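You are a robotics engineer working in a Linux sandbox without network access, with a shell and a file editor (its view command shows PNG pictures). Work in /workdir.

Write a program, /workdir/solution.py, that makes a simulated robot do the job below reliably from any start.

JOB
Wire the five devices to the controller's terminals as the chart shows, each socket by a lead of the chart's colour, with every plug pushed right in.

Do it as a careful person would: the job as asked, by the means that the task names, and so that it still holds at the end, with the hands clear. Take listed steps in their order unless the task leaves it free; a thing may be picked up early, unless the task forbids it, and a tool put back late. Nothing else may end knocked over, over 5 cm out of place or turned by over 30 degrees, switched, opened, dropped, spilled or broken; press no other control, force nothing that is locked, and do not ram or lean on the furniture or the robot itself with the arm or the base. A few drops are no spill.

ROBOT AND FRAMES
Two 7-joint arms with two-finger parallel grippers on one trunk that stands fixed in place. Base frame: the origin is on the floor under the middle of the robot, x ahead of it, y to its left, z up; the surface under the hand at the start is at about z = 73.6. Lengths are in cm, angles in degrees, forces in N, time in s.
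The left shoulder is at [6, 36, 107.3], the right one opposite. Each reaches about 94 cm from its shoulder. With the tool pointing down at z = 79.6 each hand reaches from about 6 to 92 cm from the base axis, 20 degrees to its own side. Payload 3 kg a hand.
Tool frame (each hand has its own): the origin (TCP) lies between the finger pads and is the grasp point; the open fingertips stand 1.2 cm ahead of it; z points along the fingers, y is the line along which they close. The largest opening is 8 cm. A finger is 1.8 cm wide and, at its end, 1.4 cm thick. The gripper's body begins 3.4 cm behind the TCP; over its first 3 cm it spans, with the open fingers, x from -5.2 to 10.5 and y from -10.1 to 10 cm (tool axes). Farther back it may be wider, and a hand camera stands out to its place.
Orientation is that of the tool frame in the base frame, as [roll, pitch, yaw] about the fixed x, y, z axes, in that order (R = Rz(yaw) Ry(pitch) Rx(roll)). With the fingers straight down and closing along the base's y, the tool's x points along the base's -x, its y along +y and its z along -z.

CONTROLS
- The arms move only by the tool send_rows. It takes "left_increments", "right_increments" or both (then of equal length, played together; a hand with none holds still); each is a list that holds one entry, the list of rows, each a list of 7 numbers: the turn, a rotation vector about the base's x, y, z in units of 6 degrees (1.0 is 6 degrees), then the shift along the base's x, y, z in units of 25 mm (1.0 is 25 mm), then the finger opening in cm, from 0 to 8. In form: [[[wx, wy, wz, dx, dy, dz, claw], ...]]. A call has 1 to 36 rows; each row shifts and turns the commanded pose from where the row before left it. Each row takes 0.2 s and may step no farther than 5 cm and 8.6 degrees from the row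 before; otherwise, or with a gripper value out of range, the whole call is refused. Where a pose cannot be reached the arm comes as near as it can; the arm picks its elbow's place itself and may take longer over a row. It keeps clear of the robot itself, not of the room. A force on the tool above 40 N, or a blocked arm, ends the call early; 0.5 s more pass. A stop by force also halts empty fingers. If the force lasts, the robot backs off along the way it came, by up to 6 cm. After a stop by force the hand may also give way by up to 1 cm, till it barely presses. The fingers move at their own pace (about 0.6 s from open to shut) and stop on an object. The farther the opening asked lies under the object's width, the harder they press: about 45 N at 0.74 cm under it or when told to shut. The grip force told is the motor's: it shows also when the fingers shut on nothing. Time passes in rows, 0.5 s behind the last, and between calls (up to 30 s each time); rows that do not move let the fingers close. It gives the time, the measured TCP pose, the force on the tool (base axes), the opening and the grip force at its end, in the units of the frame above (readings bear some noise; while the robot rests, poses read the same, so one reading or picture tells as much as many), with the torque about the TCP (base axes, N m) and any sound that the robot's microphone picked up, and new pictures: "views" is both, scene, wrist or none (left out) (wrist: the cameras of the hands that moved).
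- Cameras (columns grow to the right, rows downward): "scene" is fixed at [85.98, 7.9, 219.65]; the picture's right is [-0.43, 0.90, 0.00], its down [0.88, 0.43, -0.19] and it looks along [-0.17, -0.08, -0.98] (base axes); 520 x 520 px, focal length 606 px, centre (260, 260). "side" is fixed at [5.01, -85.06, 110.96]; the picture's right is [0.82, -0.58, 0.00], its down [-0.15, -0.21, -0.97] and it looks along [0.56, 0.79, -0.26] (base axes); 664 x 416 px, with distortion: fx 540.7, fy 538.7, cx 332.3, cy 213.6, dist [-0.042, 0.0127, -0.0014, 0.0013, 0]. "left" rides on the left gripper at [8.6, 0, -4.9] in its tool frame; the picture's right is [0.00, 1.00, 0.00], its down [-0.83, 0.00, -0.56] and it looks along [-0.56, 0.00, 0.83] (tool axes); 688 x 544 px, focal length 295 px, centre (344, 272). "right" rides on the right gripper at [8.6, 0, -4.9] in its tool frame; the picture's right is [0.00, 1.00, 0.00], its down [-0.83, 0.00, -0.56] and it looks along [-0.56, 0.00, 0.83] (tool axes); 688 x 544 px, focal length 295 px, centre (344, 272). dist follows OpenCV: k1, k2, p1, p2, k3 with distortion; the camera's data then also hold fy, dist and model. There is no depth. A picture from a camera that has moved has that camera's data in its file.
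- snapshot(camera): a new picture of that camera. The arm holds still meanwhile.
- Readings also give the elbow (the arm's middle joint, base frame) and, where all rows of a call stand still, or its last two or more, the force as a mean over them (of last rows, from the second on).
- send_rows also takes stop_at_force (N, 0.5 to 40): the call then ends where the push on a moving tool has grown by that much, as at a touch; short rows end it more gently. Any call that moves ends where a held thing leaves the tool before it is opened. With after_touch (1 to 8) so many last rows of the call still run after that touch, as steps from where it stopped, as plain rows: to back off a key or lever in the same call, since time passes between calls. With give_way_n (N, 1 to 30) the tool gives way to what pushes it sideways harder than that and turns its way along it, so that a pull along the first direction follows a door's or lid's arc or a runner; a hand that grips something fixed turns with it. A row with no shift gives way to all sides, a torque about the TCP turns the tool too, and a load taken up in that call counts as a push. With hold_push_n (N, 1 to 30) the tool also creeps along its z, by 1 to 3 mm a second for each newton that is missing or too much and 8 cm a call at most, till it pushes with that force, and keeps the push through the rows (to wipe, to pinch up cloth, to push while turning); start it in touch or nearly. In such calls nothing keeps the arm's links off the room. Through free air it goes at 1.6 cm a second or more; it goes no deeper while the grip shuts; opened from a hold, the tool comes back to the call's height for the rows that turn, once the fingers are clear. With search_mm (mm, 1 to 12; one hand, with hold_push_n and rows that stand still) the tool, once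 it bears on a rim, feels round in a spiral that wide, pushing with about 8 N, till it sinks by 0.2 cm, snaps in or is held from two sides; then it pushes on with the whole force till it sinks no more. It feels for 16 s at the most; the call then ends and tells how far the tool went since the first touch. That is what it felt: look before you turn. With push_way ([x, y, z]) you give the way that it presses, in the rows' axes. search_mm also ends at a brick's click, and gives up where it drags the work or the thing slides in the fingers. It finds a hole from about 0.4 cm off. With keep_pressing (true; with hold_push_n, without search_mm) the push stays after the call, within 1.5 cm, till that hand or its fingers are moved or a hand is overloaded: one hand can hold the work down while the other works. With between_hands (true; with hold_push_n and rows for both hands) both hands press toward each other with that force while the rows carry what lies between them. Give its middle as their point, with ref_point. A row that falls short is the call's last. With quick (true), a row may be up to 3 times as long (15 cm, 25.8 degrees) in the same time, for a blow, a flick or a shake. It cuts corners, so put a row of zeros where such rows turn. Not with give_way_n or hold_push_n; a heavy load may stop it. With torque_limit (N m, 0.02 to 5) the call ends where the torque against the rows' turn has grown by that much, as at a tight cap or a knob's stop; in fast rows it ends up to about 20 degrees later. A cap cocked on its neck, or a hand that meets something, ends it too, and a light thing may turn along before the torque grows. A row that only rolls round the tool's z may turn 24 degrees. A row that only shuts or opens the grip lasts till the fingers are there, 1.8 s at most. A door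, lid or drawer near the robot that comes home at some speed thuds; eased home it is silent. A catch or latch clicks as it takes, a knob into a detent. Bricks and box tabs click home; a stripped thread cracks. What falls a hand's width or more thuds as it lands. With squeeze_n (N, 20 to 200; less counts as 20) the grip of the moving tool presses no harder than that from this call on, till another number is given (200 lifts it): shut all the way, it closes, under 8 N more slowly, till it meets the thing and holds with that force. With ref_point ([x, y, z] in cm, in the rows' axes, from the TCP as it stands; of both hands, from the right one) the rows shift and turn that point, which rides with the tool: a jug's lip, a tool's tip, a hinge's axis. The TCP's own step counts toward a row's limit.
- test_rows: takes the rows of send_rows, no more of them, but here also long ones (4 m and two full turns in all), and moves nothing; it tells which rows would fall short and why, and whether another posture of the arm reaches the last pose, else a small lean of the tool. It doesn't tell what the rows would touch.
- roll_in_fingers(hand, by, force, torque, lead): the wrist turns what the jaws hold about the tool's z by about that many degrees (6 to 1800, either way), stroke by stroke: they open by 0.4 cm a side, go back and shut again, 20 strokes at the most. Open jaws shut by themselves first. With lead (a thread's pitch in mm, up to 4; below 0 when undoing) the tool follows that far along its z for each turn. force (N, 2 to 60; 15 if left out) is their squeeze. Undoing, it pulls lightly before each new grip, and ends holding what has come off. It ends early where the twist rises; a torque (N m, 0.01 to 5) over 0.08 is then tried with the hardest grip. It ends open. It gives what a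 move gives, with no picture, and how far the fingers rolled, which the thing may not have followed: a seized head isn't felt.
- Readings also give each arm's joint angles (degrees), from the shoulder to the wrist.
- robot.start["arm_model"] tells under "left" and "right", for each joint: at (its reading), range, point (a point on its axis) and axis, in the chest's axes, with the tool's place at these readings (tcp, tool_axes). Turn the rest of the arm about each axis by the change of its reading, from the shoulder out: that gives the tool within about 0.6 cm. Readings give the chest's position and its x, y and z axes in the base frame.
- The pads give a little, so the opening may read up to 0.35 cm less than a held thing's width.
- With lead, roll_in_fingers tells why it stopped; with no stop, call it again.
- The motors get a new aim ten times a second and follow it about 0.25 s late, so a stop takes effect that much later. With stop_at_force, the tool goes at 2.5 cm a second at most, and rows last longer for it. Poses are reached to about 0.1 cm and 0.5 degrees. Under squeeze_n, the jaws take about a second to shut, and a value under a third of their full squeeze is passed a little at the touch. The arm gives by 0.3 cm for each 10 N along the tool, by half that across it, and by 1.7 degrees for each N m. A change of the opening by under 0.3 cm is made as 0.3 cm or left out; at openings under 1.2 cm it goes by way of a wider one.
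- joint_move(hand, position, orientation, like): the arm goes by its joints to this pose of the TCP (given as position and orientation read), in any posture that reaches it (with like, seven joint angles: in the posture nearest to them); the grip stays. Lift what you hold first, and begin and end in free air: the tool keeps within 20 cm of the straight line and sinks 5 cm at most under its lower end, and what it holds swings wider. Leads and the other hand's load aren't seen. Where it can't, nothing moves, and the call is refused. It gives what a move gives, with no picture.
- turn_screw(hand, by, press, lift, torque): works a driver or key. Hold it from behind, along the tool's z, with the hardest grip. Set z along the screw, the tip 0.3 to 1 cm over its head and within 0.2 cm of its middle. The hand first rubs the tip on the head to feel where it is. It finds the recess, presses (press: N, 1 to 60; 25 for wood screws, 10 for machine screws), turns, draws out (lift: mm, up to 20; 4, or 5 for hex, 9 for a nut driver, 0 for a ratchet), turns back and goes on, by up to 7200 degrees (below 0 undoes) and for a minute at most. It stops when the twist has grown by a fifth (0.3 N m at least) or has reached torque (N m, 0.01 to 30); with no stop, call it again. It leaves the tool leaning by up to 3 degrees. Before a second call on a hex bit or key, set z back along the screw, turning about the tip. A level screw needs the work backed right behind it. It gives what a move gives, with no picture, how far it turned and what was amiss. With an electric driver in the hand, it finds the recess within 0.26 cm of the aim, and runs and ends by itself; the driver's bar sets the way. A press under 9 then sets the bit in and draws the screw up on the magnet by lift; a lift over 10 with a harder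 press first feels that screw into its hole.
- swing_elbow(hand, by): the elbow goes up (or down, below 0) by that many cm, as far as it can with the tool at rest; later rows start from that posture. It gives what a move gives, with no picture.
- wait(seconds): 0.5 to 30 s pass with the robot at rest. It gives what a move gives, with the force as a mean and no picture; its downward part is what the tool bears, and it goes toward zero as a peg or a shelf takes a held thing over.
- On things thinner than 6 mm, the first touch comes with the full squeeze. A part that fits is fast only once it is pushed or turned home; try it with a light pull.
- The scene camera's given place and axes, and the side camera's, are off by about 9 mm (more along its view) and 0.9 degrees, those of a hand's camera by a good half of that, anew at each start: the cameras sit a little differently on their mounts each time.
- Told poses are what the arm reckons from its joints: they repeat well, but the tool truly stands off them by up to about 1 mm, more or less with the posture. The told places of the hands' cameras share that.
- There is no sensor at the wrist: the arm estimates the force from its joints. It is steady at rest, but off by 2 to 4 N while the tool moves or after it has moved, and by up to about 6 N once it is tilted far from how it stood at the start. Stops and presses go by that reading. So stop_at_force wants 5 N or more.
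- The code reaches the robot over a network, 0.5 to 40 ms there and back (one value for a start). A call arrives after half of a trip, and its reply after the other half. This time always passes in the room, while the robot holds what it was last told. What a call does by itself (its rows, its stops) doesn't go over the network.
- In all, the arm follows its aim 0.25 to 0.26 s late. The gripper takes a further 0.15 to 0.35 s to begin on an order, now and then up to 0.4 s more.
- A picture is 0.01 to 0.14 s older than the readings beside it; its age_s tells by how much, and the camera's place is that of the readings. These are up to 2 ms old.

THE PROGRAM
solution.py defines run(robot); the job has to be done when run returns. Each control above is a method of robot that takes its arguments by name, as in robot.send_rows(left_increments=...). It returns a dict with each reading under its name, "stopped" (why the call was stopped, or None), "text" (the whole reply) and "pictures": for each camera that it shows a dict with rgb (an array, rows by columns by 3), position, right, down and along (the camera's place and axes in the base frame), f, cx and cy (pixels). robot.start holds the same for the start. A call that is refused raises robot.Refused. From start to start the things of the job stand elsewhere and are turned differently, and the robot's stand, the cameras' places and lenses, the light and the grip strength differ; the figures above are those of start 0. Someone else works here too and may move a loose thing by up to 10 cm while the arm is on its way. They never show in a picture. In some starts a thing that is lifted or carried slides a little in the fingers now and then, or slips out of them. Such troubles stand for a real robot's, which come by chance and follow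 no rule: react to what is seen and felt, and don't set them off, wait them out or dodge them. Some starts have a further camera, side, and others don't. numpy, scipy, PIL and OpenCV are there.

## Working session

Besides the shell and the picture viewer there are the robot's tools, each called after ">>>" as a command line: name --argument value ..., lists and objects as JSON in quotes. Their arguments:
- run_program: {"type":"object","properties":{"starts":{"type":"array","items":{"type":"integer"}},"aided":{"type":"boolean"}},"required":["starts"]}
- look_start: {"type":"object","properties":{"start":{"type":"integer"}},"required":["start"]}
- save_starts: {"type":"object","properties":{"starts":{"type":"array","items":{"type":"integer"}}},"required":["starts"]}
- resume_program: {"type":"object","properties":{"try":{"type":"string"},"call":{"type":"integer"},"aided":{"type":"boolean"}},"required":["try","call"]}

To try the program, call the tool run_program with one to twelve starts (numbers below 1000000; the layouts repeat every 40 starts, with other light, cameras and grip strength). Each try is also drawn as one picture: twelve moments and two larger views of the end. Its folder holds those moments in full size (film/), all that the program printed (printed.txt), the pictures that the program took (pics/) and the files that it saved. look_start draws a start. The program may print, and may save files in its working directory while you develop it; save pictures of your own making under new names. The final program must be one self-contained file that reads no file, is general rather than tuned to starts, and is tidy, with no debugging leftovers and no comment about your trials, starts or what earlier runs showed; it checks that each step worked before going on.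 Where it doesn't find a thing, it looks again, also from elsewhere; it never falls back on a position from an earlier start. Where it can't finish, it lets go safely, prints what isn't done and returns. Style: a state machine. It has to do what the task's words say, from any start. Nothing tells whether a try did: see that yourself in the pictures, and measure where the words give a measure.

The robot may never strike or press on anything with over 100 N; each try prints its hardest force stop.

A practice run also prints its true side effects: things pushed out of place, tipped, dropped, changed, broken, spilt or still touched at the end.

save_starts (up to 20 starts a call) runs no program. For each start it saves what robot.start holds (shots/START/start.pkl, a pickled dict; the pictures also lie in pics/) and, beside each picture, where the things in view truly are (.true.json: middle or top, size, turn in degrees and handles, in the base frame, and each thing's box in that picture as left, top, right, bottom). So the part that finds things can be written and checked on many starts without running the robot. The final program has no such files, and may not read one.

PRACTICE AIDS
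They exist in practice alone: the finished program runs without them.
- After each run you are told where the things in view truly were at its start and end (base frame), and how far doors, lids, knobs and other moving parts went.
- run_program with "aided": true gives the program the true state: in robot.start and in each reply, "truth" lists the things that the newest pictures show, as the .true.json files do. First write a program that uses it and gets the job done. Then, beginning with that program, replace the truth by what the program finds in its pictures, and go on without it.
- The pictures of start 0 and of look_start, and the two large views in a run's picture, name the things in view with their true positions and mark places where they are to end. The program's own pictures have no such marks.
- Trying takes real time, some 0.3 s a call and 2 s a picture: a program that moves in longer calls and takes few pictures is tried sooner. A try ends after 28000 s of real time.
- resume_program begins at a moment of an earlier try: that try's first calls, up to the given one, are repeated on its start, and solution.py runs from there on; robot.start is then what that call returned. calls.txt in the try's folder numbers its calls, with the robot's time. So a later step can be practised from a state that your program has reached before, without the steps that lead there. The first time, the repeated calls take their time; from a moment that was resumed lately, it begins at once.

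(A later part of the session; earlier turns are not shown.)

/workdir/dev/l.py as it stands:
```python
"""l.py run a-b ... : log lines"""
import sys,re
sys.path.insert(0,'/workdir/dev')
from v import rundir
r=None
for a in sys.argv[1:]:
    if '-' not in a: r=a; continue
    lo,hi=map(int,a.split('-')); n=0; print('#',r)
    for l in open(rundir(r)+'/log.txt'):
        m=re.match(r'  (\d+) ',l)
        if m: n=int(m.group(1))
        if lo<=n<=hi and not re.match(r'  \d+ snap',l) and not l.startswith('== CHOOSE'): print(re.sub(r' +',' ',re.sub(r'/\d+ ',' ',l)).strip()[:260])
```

```bash
cd /workdir && python3 dev/s.py -b 14 | cut -c1-170
```

```text
# 014_start1
  D2/1 CLE 113 FIN TUGr11 117
  D2/2 CLE 126 FIN GRAr8 130 CAR ALI 136 INS PRE PUS SLIP144 UNP CAR ALI 159 SET
  D3/1 CLE 217 FIN 219 221 TUGl20 224 FORCE227
  D3/2 CLE 231 FIN 233 235 238 GRAr17 241 CAR ALI 248 INS * srch PRE REL
  D4/1 CLE 282 FIN 284 TUGl16 287
  D4/2 CLE 295 FIN 297 GRAl18 300 CAR FAR305 SET FAR306
  D4/3 CLE 312 FIN GRAr6 316 CAR ALI 322 INS srch PRE PUS SLIP333 UNP CAR ALI 351 INS PRE PUS * REL
  D5/1 CLE 398 FIN 400 402 405 TUGl16 408
  D5/2 CLE FAR415 417 FIN FAR418 420 FAR421 423 FAR425 426 t t t t t t t t t t t t t t t t t t t t t t t t t FAR452 453 t t t t t t t t t t t t t t t t t t t t t t t t t
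  D5/7 CLE FAR479 481 FIN FAR482 484 FAR485 487 FAR489 490 t t t t t t t t t t t t t t t t t t t t t t t t t FAR516 517 t t t t t t t t t t t t t t t t t t t t t t t t t
  D5/12 CLE FAR543 545 FIN FAR546 548 FAR549 551 FAR553 554 t t t t t t t t t t t t t t t t t t t t t t t t t FAR580 581 t t t t t t t t t t t t t t t t t t t t t t t t t
  D6/1 CLE FAR607 609 FIN FAR610 612 FAR613 615 FAR616 GRAr16 FAR618 620 CAR ALI 627 INS PRE * REL
  T5/1 FIN FAR639 641 FAR642 GRAr0 FAR644 646 CAR ALI 652 INS PRE * REL
  D7/1 CLE FAR664 666 FIN FAR667 669 FAR670 672 FAR673 GRAr18 FAR675 677 CAR ALI 684 INS PRE PUS SLIP692 * REL
  T8/1 FIN FAR699 701 FAR702 GRAr0 FAR704 706 CAR ALI 712 INS PRE * REL
  D8/1 CLE FAR723 725 FIN FAR726 728 FAR729 731 FAR733 734 t t t t t t t t t t t t t t t t t t t t t t t t t FAR760 761 t t t t t t t t t t t t t t t t t t t t t t t t t
  D8/6 CLE FAR787 789 FIN FAR790 792 FAR793 795 FAR797 798 t t t t t t t t t t t t t t t t t t t t t t t t t FAR824 825 t t t t t t t t t t t t t t t t t t t t t t t t t
  D8/11 CLE FAR851 853 FIN FAR854 856 FAR857 859 FAR861 862 t t t t t t t t t t t t t t t t t t t t t t t t t FAR888 889 t t t t t t t t t t t t t t t t t t t t t t t t t
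  D9/1 CLE FAR915 917 FIN FAR918 920 FAR921 923 FAR925 926 FAR927 928
  D9/6 CLE FAR929 931 FIN FAR932 934 FAR935 937 FAR939 940 FAR941 942
  D9/11 CLE FAR943 945 FIN FAR946 948 FAR949 951 FAR953 954 FAR955 956
  D9/15 INS FAR957 958 FAR959 960 FAR961 962 FAR963 965 FAR966 968 FAR969 971 FIN FAR972
# 014_start10
  D0/1 CLE 24 FIN TUGl13 27
  D0/2 CLE 35 FIN TUGl13 38
  D0/3 CLE 46 FIN GRAl14 49 CAR ALI 56 INS * srch PRE REL
  D3/1 CLE 198 FIN GRAr13 202 CAR ALI 208 INS * srch PRE REL
  D4/1 CLE 243 FIN 245 247 GRAl16 250 CAR ALI 257 INS PRE PUS UNP CAR ALI 281 INS PRE PUS UNP CAR ALI 306 INS PRE PUS UNP CAR ALI 330 INS PRE PUS UNP CAR ALI 355 INS PRE 
  D7/1 CLE 947 FIN 949 951 TUGr21 954
  D7/2 CLE 962 FIN 964 966 TUGr22 969
  D9/1 CLE 1092 FIN 1094 1096 1099 TUGl19 1102
  D9/2 CLE 1111 FIN 1113 1115 1118 GRAl18 1121 CAR FAR1126 SET FAR1127 FAR1128
  T9/1 INS 1177 1179 1181 1184 1186 1188 FIN
# 014_start13
  D0/1 CLE 24 FIN TUGl13 27
  D0/2 CLE 35 FIN TUGl11 38
  D0/3 CLE 46 FIN TUGl16 49
  D0/4 CLE 57 FIN TUGl17 60
  D0/5 CLE 68 FIN 70 TUGl21 73
  D1/1 CLE 130 FIN GRAr11 134 CAR SET
  D1/2 CLE 145 FIN GRAl3 148 CAR ALI 154 INS PRE PUS UNP CAR ALI 184 INS srch PRE * REL
  D2/1 CLE 220 FIN TUGr15 224
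  D2/2 CLE 233 FIN GRAr12 237 CAR SET
  D2/3 CLE 249 FIN GRAl3 252 CAR ALI 259 INS ALI 270 INS ALI 281 INS ALI SET
  D2/4 CLE 297 FIN GRAl2 300 CAR ALI 306 INS PRE PUS UNP
  D2/5 CLE 331 FIN GRAl5 334 CAR ALI 340 INS srch PRE PUS UNP
  T4/1 FIN 389 GRAl0 392 CAR ALI 398 INS PRE PUS UNP CAR ALI 426 INS PRE PUS UNP CAR ALI 457 INS PRE * REL
  D4/1 CLE 524 FIN 526 528 531 533 TUGl21 537
  D4/2 CLE 545 FIN 547 549 552 554 TUGl20 558
  D4/3 CLE 566 FIN 568 570 573 575 TUGl17 579
  D4/4 CLE 587 FIN 589 591 594 596 TUGl20 600
  D4/5 CLE 608 FIN 610 612 615 617 TUGl17 621
  D4/6 CLE 629 FIN 631 633 636 638 TUGl20 642
  D4/7 CLE 650 FIN 652 654 657 659 TUGl17 663
  D4/8 CLE 671 FIN 673 GRAl17 676 CAR ALI 683 INS PRE PUS SLIP692 UNP CAR ALI 708 INS PRE PUS UNP CAR ALI 735 INS PRE PUS UNP CAR ALI 760 INS PRE PUS UNP CAR ALI 785 INS 
  D4/9 CLE 847 FIN TUGl8 850
  D4/10 CLE 858 FIN GRAl5 861 CAR ALI 867 INS PRE PUS UNP
  D4/11 CLE 891 FIN GRAl4 894 CAR ALI 900 INS PRE PUS UNP CAR ALI 923 INS PRE PUS UNP CAR ALI 949 INS PRE PUS UNP CAR ALI 974 INS PRE PUS UNP CAR ALI 998 INS ALI 1009 INS
  D5/1 CLE 1078 FIN 1080 1082 1085 TUGl13 1088
  D5/2 CLE 1097 FIN 1099 1101 1104 TUGl15 1107
  D7/1 CLE 1218 FIN GRAr16 1221 CAR ALI 1227 INS PRE PUS SLIP1235 * REL
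  T8/1 FIN 1245 GRAr0 1248 CAR SLIP1252
  D8/1 CLE 1277 FIN 1279 1281 1284 GRAl18 1287 CAR ALI 1294 INS ALI 1302 SET
  T6/1 FIN 1339 GRAr0 1342 CAR ALI 1348 INS ALI 1356 SET
  T6/2 FIN 1362 GRAr0 1365 CAR ALI 1371 INS ALI 1379 SET
  T6/3 FIN 1385 GRAr2 1388 CAR ALI 1394 INS ALI 1402 SET
  T6/4 FIN 1408 1411 UNP POP1417 CAR ALI 1420 INS srch PRE PUS UNP CAR ALI 1444 SET
  D8/3 CLE 1450 FIN GRAr6 1453 CAR ALI 1460 INS PRE PUS SLIP1468 UNP CAR ALI 1483 INS PRE PUS UNP CAR ALI 1512 INS PRE PUS UNP
  T6/5 FIN 1562 GRAr0 1565 CAR ALI 1571 INS ALI 1579 SET
  T6/6 FIN 1585 GRAr0 1588 CAR ALI 1594 INS ALI 1602 SET
  T6/7 FIN 1608 GRAr0 1611 CAR ALI 1617 INS ALI 1625 SET
  T6/8 FIN 1631 1634 UNP POP1640 CAR ALI 1643 INS ALI 1651 SET
  T6/9 FIN 1687 GRAr0 1690 CAR ALI 1696 INS ALI 1704 SET
  T6/10 FIN 1710 GRAr0 1713 CAR ALI 1719 INS ALI 1727 SET
  T6/11 FIN 1733 GRAl2 1737 CAR ALI 1743 INS srch ALI 1755 INS srch ALI 1767 INS ALI SET
  T6/12 FIN 1781 1784 UNP POP1790 CAR ALI 1793 INS srch PRE PUS UNP
  D8/6 CLE 1816 FIN GRAr4 1819 CAR ALI 1825 INS srch PRE PUS UNP CAR ALI 1848 INS ALI 1859 INS ALI 1870 INS ALI SET
  D8/7 CLE 1886 FIN GRAr5 1889 CAR ALI 1896 INS ALI 1904 SET
  D8/8 CLE 1910 FIN GRAr6 1913 CAR ALI 1920 INS PRE PUS SLIP1929 * REL
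  D9/1 CLE 1938 TUGr2 1941 FORCE1945
  T9/1 INS 2005 2007 2009 2012 2014 2016 FIN
# 014_start2
  T0/1 FIN 47 GRAl0 50 CAR ALI 56 SET
  D1/1 CLE 82 FIN GRAl9 85 CAR ALI 91 INS PRE PUS UNP CAR ALI 124 INS PRE PUS UNP FORCE151 CAR FORCE152
  D1/2 CLE 156 FIN TUGl13 159
  D1/3 CLE 166 FIN TUGl13 169
  D1/4 CLE 176 FIN TUGl13 179 FORCE183
  D1/5 CLE 187 FIN TUGl17 190
  D1/6 CLE 192 FIN TUGl15 195
  D1/7 CLE 197 FIN TUGl15 200
  D1/8 CLE 202 FIN TUGl15 205
  D1/9 CLE 207 FIN TUGl16 210
  D1/10 CLE 212 FIN TUGl16 215
  D1/11 CLE 217 FIN TUGl15 220
  D1/12 CLE 222 FIN TUGl15 225
  D2/1 CLE 227 FIN TUGr15 231
  D4/1 CLE 332 FIN 334 336 GRAl16 339 CAR ALI 346 INS PRE PUS UNP CAR ALI 370 INS PRE PUS * REL
  D5/1 CLE 409 FIN TUGl14 413
  D5/2 CLE 422 FIN TUGl13 426
  D5/3 CLE 429 FIN TUGl13 433
  D5/4 CLE 436 FIN TUGl13 440
  D5/5 CLE 443 FIN TUGl13 447
  D5/6 CLE 450 FIN TUGl13 454
  D5/7 CLE 457 FIN TUGl13 461
  D5/8 CLE 464 FIN TUGl14 468
  D5/9 CLE 471 FIN TUGl13 475
  D5/10 CLE 478 FIN TUGl13 482
  D5/11 CLE 485 FIN TUGl13 489
  D5/12 CLE 492 FIN TUGl13 496
  D6/1 CLE 499 FIN TUGr16 502
  T5/1 FIN 533 GRAl0 537 CAR ALI 543 SET
  D7/1 CLE 574 FIN GRAr16 577 CAR ALI 583 INS PRE PUS SLIP591 * REL
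  D8/1 CLE 623 FIN 625 627 630 632
  D8/6 CLE 635 FIN 637 639 642 644
  D8/11 CLE 647 FIN 649 651 654 656
  T9/1 FIN 682 GRAr0 685 CAR SLIP689 THUD689
  T9/2 INS 715 717 719 722 724 726 FIN
# 014_start20
  D0/1 CLE 72 FIN TUGl15 75
  D0/2 CLE 83 FIN TUGl16 86
  D0/3 CLE 94 FIN TUGl17 97
  D1/1 CLE 148 FIN TUGr12 152
  D1/2 CLE 161 FIN t GRAl10 167 FAR168 FAR169
  D1/3 CLE 174 FIN TUGr11 178
  T2/1 FIN 222 224 UNP POP229 CAR ALI 232 INS PRE * REL
  T2/2 FIN 244 246 UNP POP251 CAR ALI 254 INS PRE * REL
  T2/3 FIN 266 268 UNP POP273 CAR ALI 276 INS PRE * REL
  T2/4 FIN 288 290 UNP POP295 CAR ALI 298 INS * srch PRE REL
  T2/5 FIN 308 310 UNP POP315 CAR ALI 318 INS PRE * REL
  T2/6 FIN 329 331 UNP POP336 CAR ALI 339 INS PRE * REL
  D5/1 CLE 518 FIN 520 522 525 TUGl15 528
  D5/2 CLE 531 FIN 533 535 538 TUGl26 541
  D5/3 CLE 544 FIN 546 548 551 553 TUGl13 556 FORCE560
  D5/4 CLE 564 FIN 566 568 571 573
  D5/9 CLE 576 FIN 578 580 583 585
  D6/1 CLE 588 FIN TUGr16 591
  D7/1 CLE 649 FIN GRAr17 652 CAR ALI 658 INS PRE PUS UNP CAR ALI 682 INS PRE PUS UNP CAR ALI 705 INS PRE PUS UNP CAR ALI 728 INS PRE PUS UNP
  D7/2 CLE 751 FIN GRAr8 754 CAR ALI 760 INS PRE PUS UNP CAR ALI 785 INS PRE PUS UNP CAR ALI 812 INS PRE PUS * REL
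  T8/1 FIN 830 GRAl1 834 CAR ALI 840 INS * srch PRE REL
  T6/1 FIN 885 GRAl1 889 CAR ALI 895 INS srch ALI 907 INS srch ALI 919 INS srch PRE * REL
  D9/1 CLE 939 FIN 941 943 TUGr21 946
  T9/1 INS 1004 1006 1008 1011 1013 1015 FIN
# 014_start23
  D0/1 CLE 24 TUGl2 27
  D0/2 CLE 35 FIN TUGl16 38
  D1/1 CLE 88 FIN TUGl14 91
  D2/1 CLE 147 FIN GRAr7 151 FORCE153 CAR ALI 157 INS PRE PUS SLIP166 UNP CAR ALI 181 INS ALI 192 INS ALI 203 INS ALI SET
  D4/1 CLE 315 FIN 317 319 TUGl25 322
  D4/2 CLE 330 FIN 332 GRAl21 335 CAR ALI 342 INS PRE PUS SLIP350 UNP CAR ALI 367 INS PRE PUS UNP CAR ALI 390 INS PRE PUS UNP CAR ALI 415 INS PRE PUS UNP CAR ALI 439 INS 
  D5/1 CLE 506 FIN TUGr16 509
  D7/1 CLE 609 FIN 611 613 GRAr17 616 CAR ALI 623 INS PRE PUS SLIP631 * REL
  D8/1 CLE 662 FIN 664 666 669 TUGl16 672
  D8/2 CLE 681 FIN 683 685 688 GRAl15 691 CAR FAR695 CRASHTraceback
# 014_start3
  D1/1 CLE 68 FIN TUGl16 71
  D1/2 CLE 79 FIN GRAl17 82 CAR ALI 89 INS PRE PUS UNP CAR ALI 122 SET
  T2/1 FIN 151 GRAl0 154 CAR SLIP158 THUD158
  D2/1 CLE 185 FIN GRAr10 189 CAR ALI 195 INS PRE PUS UNP CAR ALI 221 INS PRE PUS UNP CAR ALI 245 INS srch PRE PUS UNP CAR ALI 271 INS srch PRE PUS UNP CAR ALI 294 INS sr
  T7/1 FIN 357 GRAr0 361 CAR ALI 367 INS srch ALI 380 INS srch PRE * REL
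  T5/1 FIN 524 GRAl0 528 CAR ALI 534 SET
  D8/1 CLE 627 FIN 629 631 634 GRAl12 637 CAR ALI 644 INS PRE PUS UNP CAR ALI 667 INS srch PRE PUS UNP CAR ALI 690 INS PRE PUS UNP CAR ALI 713 INS ALI 724 INS PRE PUS UNP
  D8/2 CLE 914 FIN GRAr7 917 CAR ALI 923 INS PRE PUS UNP CAR ALI 951 INS PRE PUS UNP
  D9/1 CLE 1029 FIN 1031 1033 TUGr24 1036
  T9/1 FIN 1071 GRAr0 1074 CAR ALI 1080 INS srch PRE PUS UNP CAR ALI 1113 INS PRE * REL
  T9/1 INS 1128 1130 1132 1135 1137 1139 FIN
# 014_start4
  D0/1 CLE 24 FIN TUGl13 27
  D0/2 CLE 35 FIN TUGl11 38
  D0/3 CLE 46 FIN TUGl9 49
  D0/4 CLE 57 FIN TUGl9 60
  D0/5 CLE 68 FIN TUGl9 71
  T0/1 FIN 101 GRAl0 104 CAR ALI 110 INS * srch PRE REL
  D1/1 CLE 120 FIN GRAr7 124 CAR ALI 130 INS PRE PUS UNP CAR ALI 166 INS PRE * REL
  D2/1 CLE 201 FIN GRAr9 205 CAR ALI 211 INS srch PRE PUS UNP CAR ALI 238 INS PRE PUS UNP CAR ALI 266 INS srch PRE PUS UNP CAR ALI 293 INS PRE PUS UNP CAR ALI 318 INS src
  D2/2 CLE 359 FIN GRAl3 362 FORCE364 CAR ALI 368 INS PRE PUS * REL
  D4/1 CLE 469 FIN 471 473 GRAl16 476 CAR ALI 483 INS PRE PUS UNP CAR ALI 507 INS PRE PUS UNP CAR ALI 535 INS PRE PUS UNP CAR ALI 563 INS PRE PUS UNP CAR ALI 589 INS PRE 
  D8/1 CLE 776 FIN 778 780 783 TUGl14 786
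  D8/2 CLE 795 FIN 797 799 802 GRAl16 805 CAR FAR809 CRASHTraceback
# 014_start5
  D0/1 CLE 24 FIN TUGl14 27
  D0/2 CLE 35 FIN TUGl5 38
  D2/1 CLE 138 FIN GRAr10 142 FORCE145 CAR SLIP146 THUD146
  D2/2 CLE 151 FIN GRAr9 155 CAR ALI 161 INS PRE PUS UNP CAR ALI 187 SET
  D4/1 CLE 293 TUGr5 297
  D4/2 CLE 306 FIN 308 310 TUGl20 313
  D4/3 CLE 321 FIN 323 325 GRAl19 328 CAR ALI 335 SET
  D4/4 CLE 341 FIN GRAr2 345 CAR ALI 352 INS PRE PUS UNP
  D7/1 CLE 518 FIN GRAr14 521 CAR ALI 527 INS PRE PUS SLIP537 * REL
  D8/1 CLE 565 FIN 567 569 572 GRAl16 575 CAR ALI 582 INS PRE PUS SLIP590 * REL
  T9/1 INS 669 671 673 676 678 680 FIN
# 014_start6
  D0/1 CLE 24 TUGl5 27 FORCE29
  D0/2 CLE 35 FIN TUGl10 38
  D3/1 CLE 186 FIN GRAl13 189 CAR FAR193 CRASHTraceback
# 014_start7
  T0/1 FIN 46 GRAl0 49 CAR ALI 55 INS * srch PRE REL
  T2/1 FIN 91 GRAl0 94 CAR ALI 100 SET
  T2/2 FIN 106 GRAl0 109 CAR ALI 115 INS srch PRE PUS UNP CAR ALI 148 INS PRE * REL
  D2/1 CLE 163 FIN TUGr11 167
  D3/1 CLE 227 TUGr17 231
  D3/2 CLE 240 FIN TUGr19 244
  D3/3 CLE 253 FIN 255 TUGl17 258
  D4/1 CLE 323 FIN 325 327 GRAl18 330 CAR SLIP334 THUD334
  D4/2 CLE 338 FIN 340 342 GRAl18 345 CAR ALI 352 INS PRE PUS SLIP361 UNP CAR ALI 377 INS PRE PUS * REL
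  D5/1 CLE 415 FIN 417 419 422 424 TUGr17 428
  D5/2 CLE 430 FIN 432 434 437 439 TUGr17 443
  D5/3 CLE 445 FIN 447 449 452 454 TUGr17 458
  D5/4 CLE 460 FIN 462 464 467 469 TUGr17 473
  D5/5 CLE 475 FIN 477 479 482 484 TUGr17 488
  D5/6 CLE 490 FIN 492 494 497 499 TUGr17 503
  D5/7 CLE 505 FIN 507 509 512 514 TUGr18 518
  D5/8 CLE 520 FIN 522 524 527 529 TUGr17 533
  D5/9 CLE 535 FIN 537 539 542 544 TUGr18 548
  D5/10 CLE 550 FIN 552 554 557 559 TUGr18 563
  D5/11 CLE 565 FIN 567 569 572 574 TUGr18 578
  D5/12 CLE 580 FIN 582 584 587 589 TUGr18 593
  D8/1 CLE 699 FIN 701 703 706 708 TUGr20 712
  D8/2 CLE 720 FIN 722 724 TUGr18 727
  T9/1 INS 840 842 844 847 849 851 FIN
# 014_start8
  D0/1 CLE 24 FIN TUGl14 27
  D1/1 CLE 79 FIN TUGr11 83
  D1/2 CLE FAR90 92 FIN t t t t t t t t t t t t t t t t t t t t t t t t FAR118 t FAR120 122 FAR123 TUGl12 FAR125 127
  D1/3 CLE FAR134 136 FIN t t t t t t t t t t t t t t t t t t t t t t t t FAR162 t FAR164 166 FAR167 GRAl10 FAR169 171 CAR ALI 178 INS PRE * REL
  T2/1 FIN FAR190 192 FAR193 GRAl0 FAR195 197 CAR ALI 203 INS PRE * REL
  D2/1 CLE FAR214 216 FIN FAR217 GRAl14 FAR219 221 CAR ALI 228 INS PRE PUS SLIP236 * REL
  T4/1 FIN FAR243 245 t t t t t t FAR253 GRAl1 FAR255 257 CAR ALI 263 INS PRE * REL
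  D3/1 CLE FAR278 280 t t t t t t t t t t t t t t t t t t t t t t t t t FIN t t t t t t t t t t t t t t t t t t t t t t t t t FAR332 334 FAR335 TUGl12 FAR337 339
  D3/2 CLE FAR346 348 t t t t t t t t t t t t t t t t t t t t t t t t t FIN t t t t t t t t t t t t t t t t t t t t t t t t t FAR400 402 FAR403 GRAl15 FAR405 407 CAR ALI 
  T7/1 FIN FAR428 430 t t t t t t t t t t t t t t t t t t FAR450 GRAl1 FAR452 454 CAR FAR458 SET
  T7/2 FIN FAR463 FAR464 465 t t t t t t t t t t t t t t t t t t t t FAR487 GRAl1 FAR489 491 CAR FAR495 SET
  T7/3 FIN FAR500 FAR501 502 t t t t t t t t t t t t t FAR517 GRAl2 FAR519 521 CAR FAR525 SET
  T7/4 FIN FAR530 FAR531 532 t t t t t t t t t t t FAR545 FAR547 548 UNP FAR549 POP554 CAR ALI 557 INS PRE * REL
  T7/5 FIN FAR575 577 t t t t t t t t t t t t t t t t t t FAR597 GRAl1 FAR599 601 CAR FAR605 SET
  T7/6 FIN FAR610 FAR611 612 t t t t t t t t t t t t t t t t t t t t t FAR635 GRAl1 FAR637 639 CAR FAR643 SET
  T7/7 FIN FAR648 FAR649 650 t t t t t t t t t t t t FAR664 GRAl2 FAR666 668 CAR FAR672 SET
  T7/8 FIN FAR677 FAR678 679 t t t t t t t t t t t t FAR693 FAR695 696 UNP FAR697 POP702 CAR ALI 705 INS PRE * REL
  T7/9 FIN FAR718 720 t t t t t t t t t t t t t t t t t t FAR740 GRAl1 FAR742 744 CAR FAR748 SET
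  T7/10 FIN FAR753 FAR754 755 t t t t t t t t t t t t t t t t t t t t t FAR778 GRAl1 FAR780 782 CAR FAR786 SET
  T7/11 FIN FAR791 FAR792 793 t t t t t t t t FAR803 GRAl2 FAR805 807 CAR FAR811 SET
  T7/12 FIN FAR816 FAR817 818 t t t t t t FAR826 FAR828 829 UNP FAR830 POP835 CAR FORCE836 SET
  D3/3 CLE FAR841 843 t t t t t t t t t t t t t t t t t t t t t t t t t FIN t t t FAR873 TUGl4 FAR875 877
  D3/4 CLE FAR884 886 t t t t t t t t t t t t t t t t t t t t t t t t t FIN t FAR914 GRAl2 FAR916 918 CAR ALI 924 INS PRE * REL
  D4/1 CLE FAR940 942 FAR943 TUGl2 FAR945 947 FORCE951
  D4/2 CLE FAR954 956 FAR957 TUGl3 FAR959 961 FORCE965
  D4/3 CLE FAR968 970 t t t t t t t t t t t t t t t t t t t t t t t t t FIN FAR997 999 FAR1000 GRAl13 FAR1002 1004 CAR FAR1009 SET FAR1010 FAR1011 CRASHTraceback
```

```bash
cd /workdir && python3 dev/l.py 14.10 256-306 14.3 88-121 | cut -c1-200
```

```text
# 14.10
256 435.7 l[-5.58 1.96 4.05] y-0 t14.9 F[-1 1 0] w1.15
== ALIGN D4 try 1 off [-0.53 0. 1.02] lean 15.3 skew 0.0
FIT red [-4.7 2. 3.2] y-0.2 p-0.3 d [0.1 0.04 0. ] dy0.0 dp0.1 [1. 0.02] c16
FIT red [-4.64 2. 3.2 ] y-0.2 p-0.7 d [ 0.16 0.04 -0. ] dy0.0 dp-0.3 [1. 0.02] c12
258 437.1 l[-4.89 1.79 4.16] y-0 t15.1 F[0 1 0] w1.15
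259 438.3 l[-4.32 1.78 4.25] y-0 t15.3 F[0 1 1] w1.15
== INSERT D4 try 1 off [-0.63 0.04 1.05] lean 15.2 skew 0.0
260 440.1 l[-3.3 1.84 4.14] y0 t15.2 F[-5 1 1] w1.15
261 440.8 l[-3.19 1.83 4.13] y0 t15.3 F[-7 1 2] w1.15
262 441.5 l[-3.19 1.83 4.13] y-0 t15.4 F[-1 0 0] w1.15
== PRESS D4 try 1 short 0.69
== PUSH_FROM_BEHIND D4 try 1 short 0.69
263 442.9 l[-3.22 1.82 4.13] y0 t15.5 F[-2 -1 1] w1.95
264 444.4 l[-5.06 1.9 3.64] y-0 t9.8 F[1 0 0] w1.95
265 446.0 l[-5.14 1.88 3.62] y-0 t9.8 F[1 0 0] w0.57
266 446.9 l[-4.9 1.79 3.51] y-0 t9.7 F[-9 1 2] w0.57
267 447.9 l[-4.84 1.75 3.47] y-0 t9.4 F[-18 3 3] w0.57
268 448.6 l[-4.83 1.74 3.45] y-0 t9.3 F[-24 3 4] w0.57
269 449.4 l[-4.83 1.74 3.45] y-0 t9.2 F[-27 4 5] w0.57
270 450.1 l[-4.83 1.74 3.45] y-0 t9.0 F[-31 5 4] w0.57
271 450.9 l[-4.82 1.75 3.45] y-0 t9.0 F[-31 5 4] w0.57
== UNPLUG D4 try 1
272 453.1 l[-4.83 1.79 3.51] y-0 t9.0 F[-1 0 -1] w1.98
273 454.7 l[-4.83 1.91 10.58] y-0 t9.9 F[-2 -1 -1] w1.98
274 456.9 l[-5.36 1.78 10.16] y0 t20.0 F[-1 1 0] w1.98
275 458.0 l[-2.91 1.89 5.79] y-0 t20.0 F[1 1 0] w1.98
276 459.5 l[-2.94 1.9 3.66] y0 t19.9 F[-1 1 1] w1.98
277 460.9 l[-2.96 1.89 3.68] y0 t19.9 F[-2 0 0] w1.15
278 465.0 l[-8.1 1.91 3.65] y0 t20.0 F[0 0 0] w1.15
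== CARRY D4 try 1 left cost 0.00 [-2.93 1.87 3.61] y0 t20 red None
279 471.5 l[-6.08 2. 14.93] y-0 t20.2 F[-1 -1 -1] w1.15
280 474.5 l[-6.08 1.9 3.65] y-0 t20.1 F[ 1 0 -1] w1.15
== ALIGN D4 try 1 off [-1.14 0. 0.79] lean 19.9 skew 0.0
FIT red [-4.8 1.95 3.29] y-0.1 p-0.4 d [-0.06 0.05 -0.01] dy0.0 dp-0.6 [0.99 0.02] c26
FIT red [-4.71 1.95 3.27] y-0.1 p-1.5 d [ 0.03 0.05 -0.03] dy0.0 dp-1.7 [1. 0.03] c19
282 475.9 l[-5.28 1.88 3.61] y0 t20.1 F[ 0 -1 -1] w1.15
283 477.0 l[-4.77 1.73 3.66] y-0 t20.7 F[-1 0 -1] w1.15
== INSERT D4 try 1 off [-1.08 0.05 0.78] lean 20.5 skew 0.0
284 479.0 l[-3.6 1.87 3.63] y-0 t20.5 F[-3 1 -3] w1.15
285 479.7 l[-3.56 1.86 3.63] y0 t20.5 F[-4 2 -3] w1.15
286 480.4 l[-3.56 1.87 3.62] y0 t20.7 F[-1 1 -2] w1.15
== PRESS D4 try 1 short 0.66
== PUSH_FROM_BEHIND D4 try 1 short 0.66
287 481.8 l[-3.55 1.88 3.62] y0 t20.7 F[ 0 1 -1] w1.95
288 483.1 l[-5.04 1.91 3.62] y-0 t10.1 F[ 0 1 -1] w1.95
289 484.5 l[-5.17 1.84 3.58] y-0 t9.5 F[-3 0 -2] w0.62
290 485.4 l[-4.86 1.79 3.56] y-0 t9.4 F[-9 1 0] w0.62
291 486.4 l[-4.72 1.79 3.6 ] y-0 t9.3 F[-17 2 0] w0.62
292 487.1 l[-4.67 1.76 3.6 ] y-0 t9.1 F[-22 4 2] w0.62
293 487.9 l[-4.66 1.75 3.6 ] y-0 t9.0 F[-26 5 3] w0.62
294 488.6 l[-4.65 1.75 3.6 ] y-0 t9.0 F[-29 5 4] w0.62
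295 489.4 l[-4.65 1.76 3.6 ] y-0 t8.9 F[-32 5 4] w0.62
296 490.1 l[-4.66 1.77 3.64] y-0 t9.1 F[-5 1 -1] w0.62
== UNPLUG D4 try 1
297 491.3 l[-4.58 1.78 3.64] y-0 t9.1 F[-2 -1 0] w2.02
298 492.8 l[-5.63 1.78 10.51] y-0 t9.1 F[ 0 -1 0] w2.02
299 495.0 l[-5.26 1.86 10.16] y-0 t20.2 F[0 1 0] w2.02
300 496.1 l[-2.91 1.86 5.83] y-0 t20.0 F[0 0 0] w2.02
301 497.7 l[-2.89 1.88 3.67] y0 t20.2 F[ 0 -1 0] w2.02
302 499.0 l[-2.91 1.86 3.7 ] y0 t19.8 F[-1 0 -1] w1.15
303 503.2 l[-8.07 1.83 3.7 ] y-0 t20.1 F[-1 -1 -2] w1.15
== CARRY D4 try 1 left cost 0.00 [-2.93 1.87 3.61] y0 t20 red None
304 509.5 l[-6.1 1.82 14.97] y-0 t19.9 F[ 0 1 -1] w1.15
305 512.5 l[-6.12 1.85 3.64] y-0 t19.8 F[0 0 0] w1.15
== ALIGN D4 try 1 off [-1.09 0. 0.79] lean 19.8 skew 0.0
FIT red [-4.88 1.87 3.26] y-0.2 p-0.6 d [-0.06 0.02 -0.01] dy0.0 dp-0.6 [0.99 0.02] c23
FIT red [-4.77 1.87 3.24] y-0.2 p-1.8 d [ 0.05 0.02 -0.03] dy0.0 dp-1.8 [1. 0.02] c16
# 14.3
88 131.8 l[-5.09 13.28 4.26] y-0 t0.1 F[ 2 -1 3] w1.18
== ALIGN D1 try 2 off [-0.17 0. 1.01] lean -0.1 skew 0.0
FIT yellow [-4.93 13.31 3.26] y-0.1 p0.3 d [-0.02 0.02 0. ] dy0.0 dp0.1 [0.99 0.03] c29
FIT yellow [-4.95 13.31 3.26] y-0.1 p1.4 d [-0.04 0.02 0. ] dy0.0 dp1.2 [0.99 0.03] c29
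90 133.2 l[-4.17 13.22 4.4 ] y-0 t0.1 F[ 1 -1 1] w1.18
91 134.3 l[-3.61 13.27 4.39] y-0 t-0.5 F[ 1 -1 2] w1.18
== INSERT D1 try 2 off [-0.15 0.02 1.01] lean -0.2 skew 0.0
92 136.0 l[-2.66 13.26 4.41] y0 t-0.6 F[-6 -2 2] w1.18
93 136.7 l[-2.44 13.23 4.41] y0 t-0.6 F[-6 -1 2] w1.18
94 137.4 l[-2.44 13.23 4.4 ] y0 t-0.4 F[ 0 -1 0] w1.18
== PRESS D1 try 2 short 0.65
95 138.4 l[-2.3 13.22 4.43] y1 t-1.0 F[-11 -2 3] w1.18
96 139.3 l[-2.18 13.21 4.4 ] y1 t-1.2 F[-20 -1 6] w1.18
97 140.0 l[-2.09 13.22 4.4 ] y1 t-1.3 F[-22 -2 6] w1.18
98 140.7 l[-2.03 13.23 4.43] y1 t-1.5 F[-26 -2 5] w1.18
99 141.4 l[-2. 13.23 4.43] y1 t-1.6 F[-26 -2 5] w1.18
100 142.1 l[-1.94 13.23 4.41] y1 t-1.8 F[-28 -2 3] w1.18
101 142.8 l[-1.83 13.22 4.41] y1 t-1.9 F[-28 -2 3] w1.18
102 143.5 l[-1.83 13.22 4.41] y1 t-1.8 F[-28 -2 3] w1.18
103 144.2 l[-1.69 13.22 4.38] y1 t-1.8 F[-28 -2 2] w1.18
104 144.9 l[-1.69 13.2 4.38] y1 t-1.8 F[-1 -2 1] w1.18
== PUSH_FROM_BEHIND D1 try 2 short -0.10
105 146.5 l[-1.71 13.26 4.38] y1 t-1.7 F[ 0 -1 2] w1.98
106 148.6 l[-5.12 13.27 3.7 ] y-0 t-0.1 F[ 2 -1 1] w1.98
107 149.9 l[-5.12 13.25 3.7 ] y-0 t-0.1 F[ 2 -1 1] w0.56
108 151.3 l[-4.76 13.23 3.63] y-0 t-0.4 F[-4 -1 0] w0.56
109 152.2 l[-4.73 13.23 3.56] y-0 t-0.6 F[-19 -1 2] w0.56
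110 152.9 l[-4.73 13.19 3.53] y-0 t-0.8 F[-25 0 4] w0.56
111 153.7 l[-4.71 13.23 3.5 ] y-0 t-0.9 F[-27 -1 4] w0.56
112 154.4 l[-4.71 13.24 3.54] y-0 t-0.9 F[ 0 -2 2] w0.56
== UNPLUG D1 try 2
113 155.7 l[-4.71 13.2 3.45] y-0 t-0.9 F[ 1 -1 1] w1.95
114 157.2 l[-4.61 13.25 10.47] y-0 t-0.9 F[ 1 -1 0] w1.95
115 159.1 l[-2.05 13.29 10.66] y0 t-0.2 F[ 1 -1 2] w1.95
116 160.2 l[-2.01 13.24 5.92] y-0 t0.2 F[2 0 2] w1.95
117 161.7 l[-2.08 13.4 3.69] y0 t0.2 F[ 1 -1 2] w1.95
118 162.8 l[-2.02 13.29 3.66] y0 t-0.2 F[ 2 -2 1] w1.18
119 166.9 l[-7.33 13.34 3.67] y0 t-0.2 F[ 2 -1 1] w1.18
== CARRY D1 try 2 left cost 0.00 [-2.05 13.28 3.68] y0 t0 yellow None
120 173.4 l[-5.4 13.27 14.88] y0 t-0.1 F[ 2 -1 2] w1.18
121 176.3 l[-5.36 13.31 3.61] y-0 t-0.1 F[ 2 -1 1] w1.18
== ALIGN D1 try 2 off [-0.38 0. 0.28] lean -0.2 skew 0.0
```

```bash
cd /workdir && python3 dev/l.py 14.5 527-538 | cut -c1-200; grep -n -A14 -m3 "== REGRIP" runs/013_start3/log.txt | cut -c1-150 | sed 's/  */ /g'; grep -c "== REGRIP" runs/013*/log.txt; grep -n -A22 "def regrip" tmp/e*.py runs/013_start3/*.py 2>/dev/null | head -60; ls runs/013_start3 | grep -v state_
```

```text
# 14.5
FIT blue [-4.93 -9.45 3.24] y0.2 p-0.2 d [-0.09 0.02 -0. ] dy0.0 dp-0.1 [0.97 0. ] c24
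FIT blue [-4.99 -9.45 3.24] y0.2 p0.2 d [-0.16 0.02 0. ] dy0.0 dp0.3 [0.96 0. ] c22
528 844.4 r[-4.77 -9.49 4.13] y-0 t14.8 F[-1 -2 1] w1.18 stops so far: 1, the hardest at 81 N
529 845.6 r[-4.19 -9.46 4.07] y0 t14.8 F[ 0 -1 0] w1.18 stops so far: 1, the hardest at 81 N
== INSERT D7 try 1 off [-0.49 0.02 0.9 ] lean 14.8 skew 0.0
530 847.5 r[-3.17 -9.44 4.11] y-0 t14.9 F[-8 -1 1] w1.18 stops so far: 1, the hardest at 81 N
531 848.2 r[-3.09 -9.45 4.08] y-0 t15.1 F[-10 -1 1] w1.18 stops so far: 1, the hardest at 81 N
532 849.0 r[-3.04 -9.44 4.12] y-0 t14.9 F[-11 -1 1] w1.18 stops so far: 1, the hardest at 81 N
533 849.7 r[-2.99 -9.43 4.12] y-0 t14.9 F[-12 -1 1] w1.18 stops so far: 1, the hardest at 81 N
534 850.4 r[-2.99 -9.42 4.12] y-0 t15.0 F[-2 -2 -1] w1.18 stops so far: 1, the hardest at 81 N
== PRESS D7 try 1 short 0.65
== PUSH_FROM_BEHIND D7 try 1 short 0.65
535 852.0 r[-3.02 -9.42 4.2 ] y-0 t15.1 F[-2 -1 2] w1.98 stops so far: 1, the hardest at 81 N
536 853.7 r[-5.02 -9.42 3.62] y0 t9.8 F[1 0 1] w1.98 stops so far: 1, the hardest at 81 N
537 854.8 r[-5.02 -9.41 3.64] y0 t9.8 F[1 0 1] w0.55 STOP the held thing left the tool stops so far: 1, the hardest at 81 N
538 855.7 r[-4.97 -9.47 3.58] y0 t9.4 F[-11 0 2] w0.55 stops so far: 1, the hardest at 81 N
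140:== REGRIP D1 try 2 short 0.43
141- 103 152.6/237 l[-2.02 13.2 4.07] y1 t-8.3 F[-2 -2 2] w1.98 
142- 104 153.7/239 l[-2.5 13.29 3.71] y-0 t-0.1 F[ 1 -1 2] w1.98 
143- 105 155.0/240 l[-2.5 13.28 3.7 ] y-0 t-0.1 F[ 1 -2 2] w1.18 
144-== PRESS D1 try 2 short 0.43
145- 106 155.9/242 l[-2.49 13.25 3.7 ] y-0 t-0.3 F[-17 0 6] w1.18 
146- 107 156.6/243 l[-2.43 13.24 3.68] y0 t-0.6 F[-25 0 5] w1.18 
147- 108 157.3/244 l[-2.32 13.23 3.63] y0 t-0.7 F[-27 0 4] w1.18 
148- 109 158.0/245 l[-2.26 13.23 3.64] y0 t-0.8 F[-27 1 3] w1.18 
149- 110 158.7/246 l[-2.2 13.24 3.62] y0 t-0.8 F[-27 1 3] w1.18 
150- 111 159.4/248 l[-2.1 13.26 3.62] y-0 t-0.8 F[-28 -1 2] w1.18 
151- 112 160.1/249 l[-2.02 13.23 3.64] y0 t-0.8 F[-28 1 2] w1.18 
152- 113 160.8/251 l[-1.95 13.25 3.64] y-0 t-0.8 F[-27 0 2] w1.18 
153- 114 161.5/252 l[-1.87 13.23 3.65] y0 t-0.8 F[-28 2 2] w1.18 
154- 115 162.2/254 l[-1.79 13.23 3.63] y0 t-0.8 F[-28 1 2] w1.18 
--
159:== REGRIP D1 try 2 short -0.41
160- 119 164.8/263 l[-1.67 13.25 3.63] y-0 t-0.7 F[ 0 -1 2] w1.98 
161- 120 165.7/265 l[-2.09 13.27 3.7 ] y-0 t-0.2 F[ 1 -1 1] w1.98 
162- 121 167.0/266 l[-2.1 13.28 3.7 ] y-0 t-0.3 F[ 0 -1 1] w1.18 
163-== PRESS D1 try 2 short 0.10
164- 122 167.9/268 l[-2.09 13.26 3.71] y0 t-0.5 F[-18 2 5] w1.18 
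165- 123 168.7/270 l[-2.08 13.24 3.69] y0 t-0.4 F[-24 2 6] w1.18 
166- 124 169.3/271 l[-2.07 13.24 3.69] y0 t-0.6 F[-26 3 5] w1.18 
167- 125 170.1/272 l[-2.07 13.24 3.69] y0 t-0.6 F[0 0 2] w1.18 
168- 126 snap left
169- FIT yellow [-1.92 13.27 3.39] y0.9 p0.4 d [ 0.02 -0.02 0. ] dy0.9 dp0.4 [0.99 0.02]
170:== REGRIP D1 try 2 short 0.07
171- 127 171.5/274 l[-2.07 13.24 3.69] y0 t-0.6 F[ 1 -1 1] w1.98 
172- 128 172.4/276 l[-2.15 13.23 3.71] y0 t0.3 F[ 2 -1 0] w1.98 
173- 129 173.7/277 l[-2.14 13.24 3.71] y0 t0.2 F[ 2 -1 0] w1.18 
174-== PRESS D1 try 2 short 0.10
175- 130 174.6/279 l[-2.14 13.22 3.72] y0 t-0.0 F[-16 1 4] w1.18 
176- 131 175.3/281 l[-2.12 13.21 3.69] y0 t-0.2 F[-22 2 5] w1.18 
177- 132 176.0/282 l[-2.06 13.21 3.63] y0 t-0.5 F[-25 2 4] w1.18 
178- 133 176.7/283 l[-1.98 13.21 3.6 ] y0 t-0.5 F[-25 3 4] w1.18 
179- 134 177.4/285 l[-1.82 13.21 3.61] y0 t-0.5 F[-25 3 2] w1.18 
180- 135 178.1/287 l[-1.69 13.22 3.62] y0 t-0.5 F[-27 3 2] w1.18 
181- 136 178.8/289 l[-1.58 13.23 3.6 ] y0 t-0.5 F[-27 3 3] w1.18 
182- 137 179.5/291 l[-1.57 13.23 3.59] y0 t-0.5 F[0 0 1] w1.18 
183- 138 182.0/297 l[-5.3 13.28 3.62] y0 t0.1 F[ 2 -1 1] w1.18 
184-== ALIGN D1 try 2 off [-0.4 0.04 0.33] lean 0.2 skew 0.2
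runs/013_start0/log.txt:4
runs/013_start13/log.txt:14
runs/013_start3/log.txt:9
runs/013_start8/log.txt:0
runs/013_start3/solution.py:1550:    def regrip(self):
runs/013_start3/solution.py-1551-        """Lets the plug right itself in the socket and takes it anew."""
runs/013_start3/solution.py-1552-        rig, hand = self.rig, self.hand
runs/013_start3/solution.py-1553-        self.regrips += 1
runs/013_start3/solution.py-1554-        plug = replace(self.seat, middle=self.seat.middle - max(0.1, self.shortfall()) * INWARD)
runs/013_start3/solution.py-1555-        rig.grip(hand, PICK_OPENING)
runs/013_start3/solution.py-1556-        pose = self.socket_grip(plug).shifted([0.0, -self.hold.offset[1], 0.0])
runs/013_start3/solution.py-1557-        rig.move(hand, pose, speed=SLOW, settle=1)
runs/013_start3/solution.py-1558-        rig.grip(hand, 0.0)
runs/013_start3/solution.py-1559-        self.hold = Hold(rig.pose(hand), plug)
runs/013_start3/solution.py-1560-        return State.PRESS if self.holds_plug() else self.let_go()
runs/013_start3/solution.py-1561-
runs/013_start3/solution.py-1562-    def release(self):
runs/013_start3/solution.py-1563-        self.seated.add(self.socket)
runs/013_start3/solution.py-1564-        return self.let_go()
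runs/013_start3/solution.py-1565-
runs/013_start3/solution.py-1566-    def set_down(self):
runs/013_start3/solution.py-1567-        """Lays the held plug on the bench, to be taken anew."""
runs/013_start3/solution.py-1568-        rig, hand = self.rig, self.hand
runs/013_start3/solution.py-1569-        if self.anchor:
runs/013_start3/solution.py-1570-            goal = Pose(TAIL_PLACE + (0.0, self.anchor.middle[1], 2.4), TAIL_YAW)
runs/013_start3/solution.py-1571-        else:
runs/013_start3/solution.py-1572-            goal = Pose([-17.5, self.seat.middle[1] - 8.0, 2.4], 80.0)
calls.txt
film
film.png
log.txt
pics
printed.txt
replies.pkl
solution.py
```

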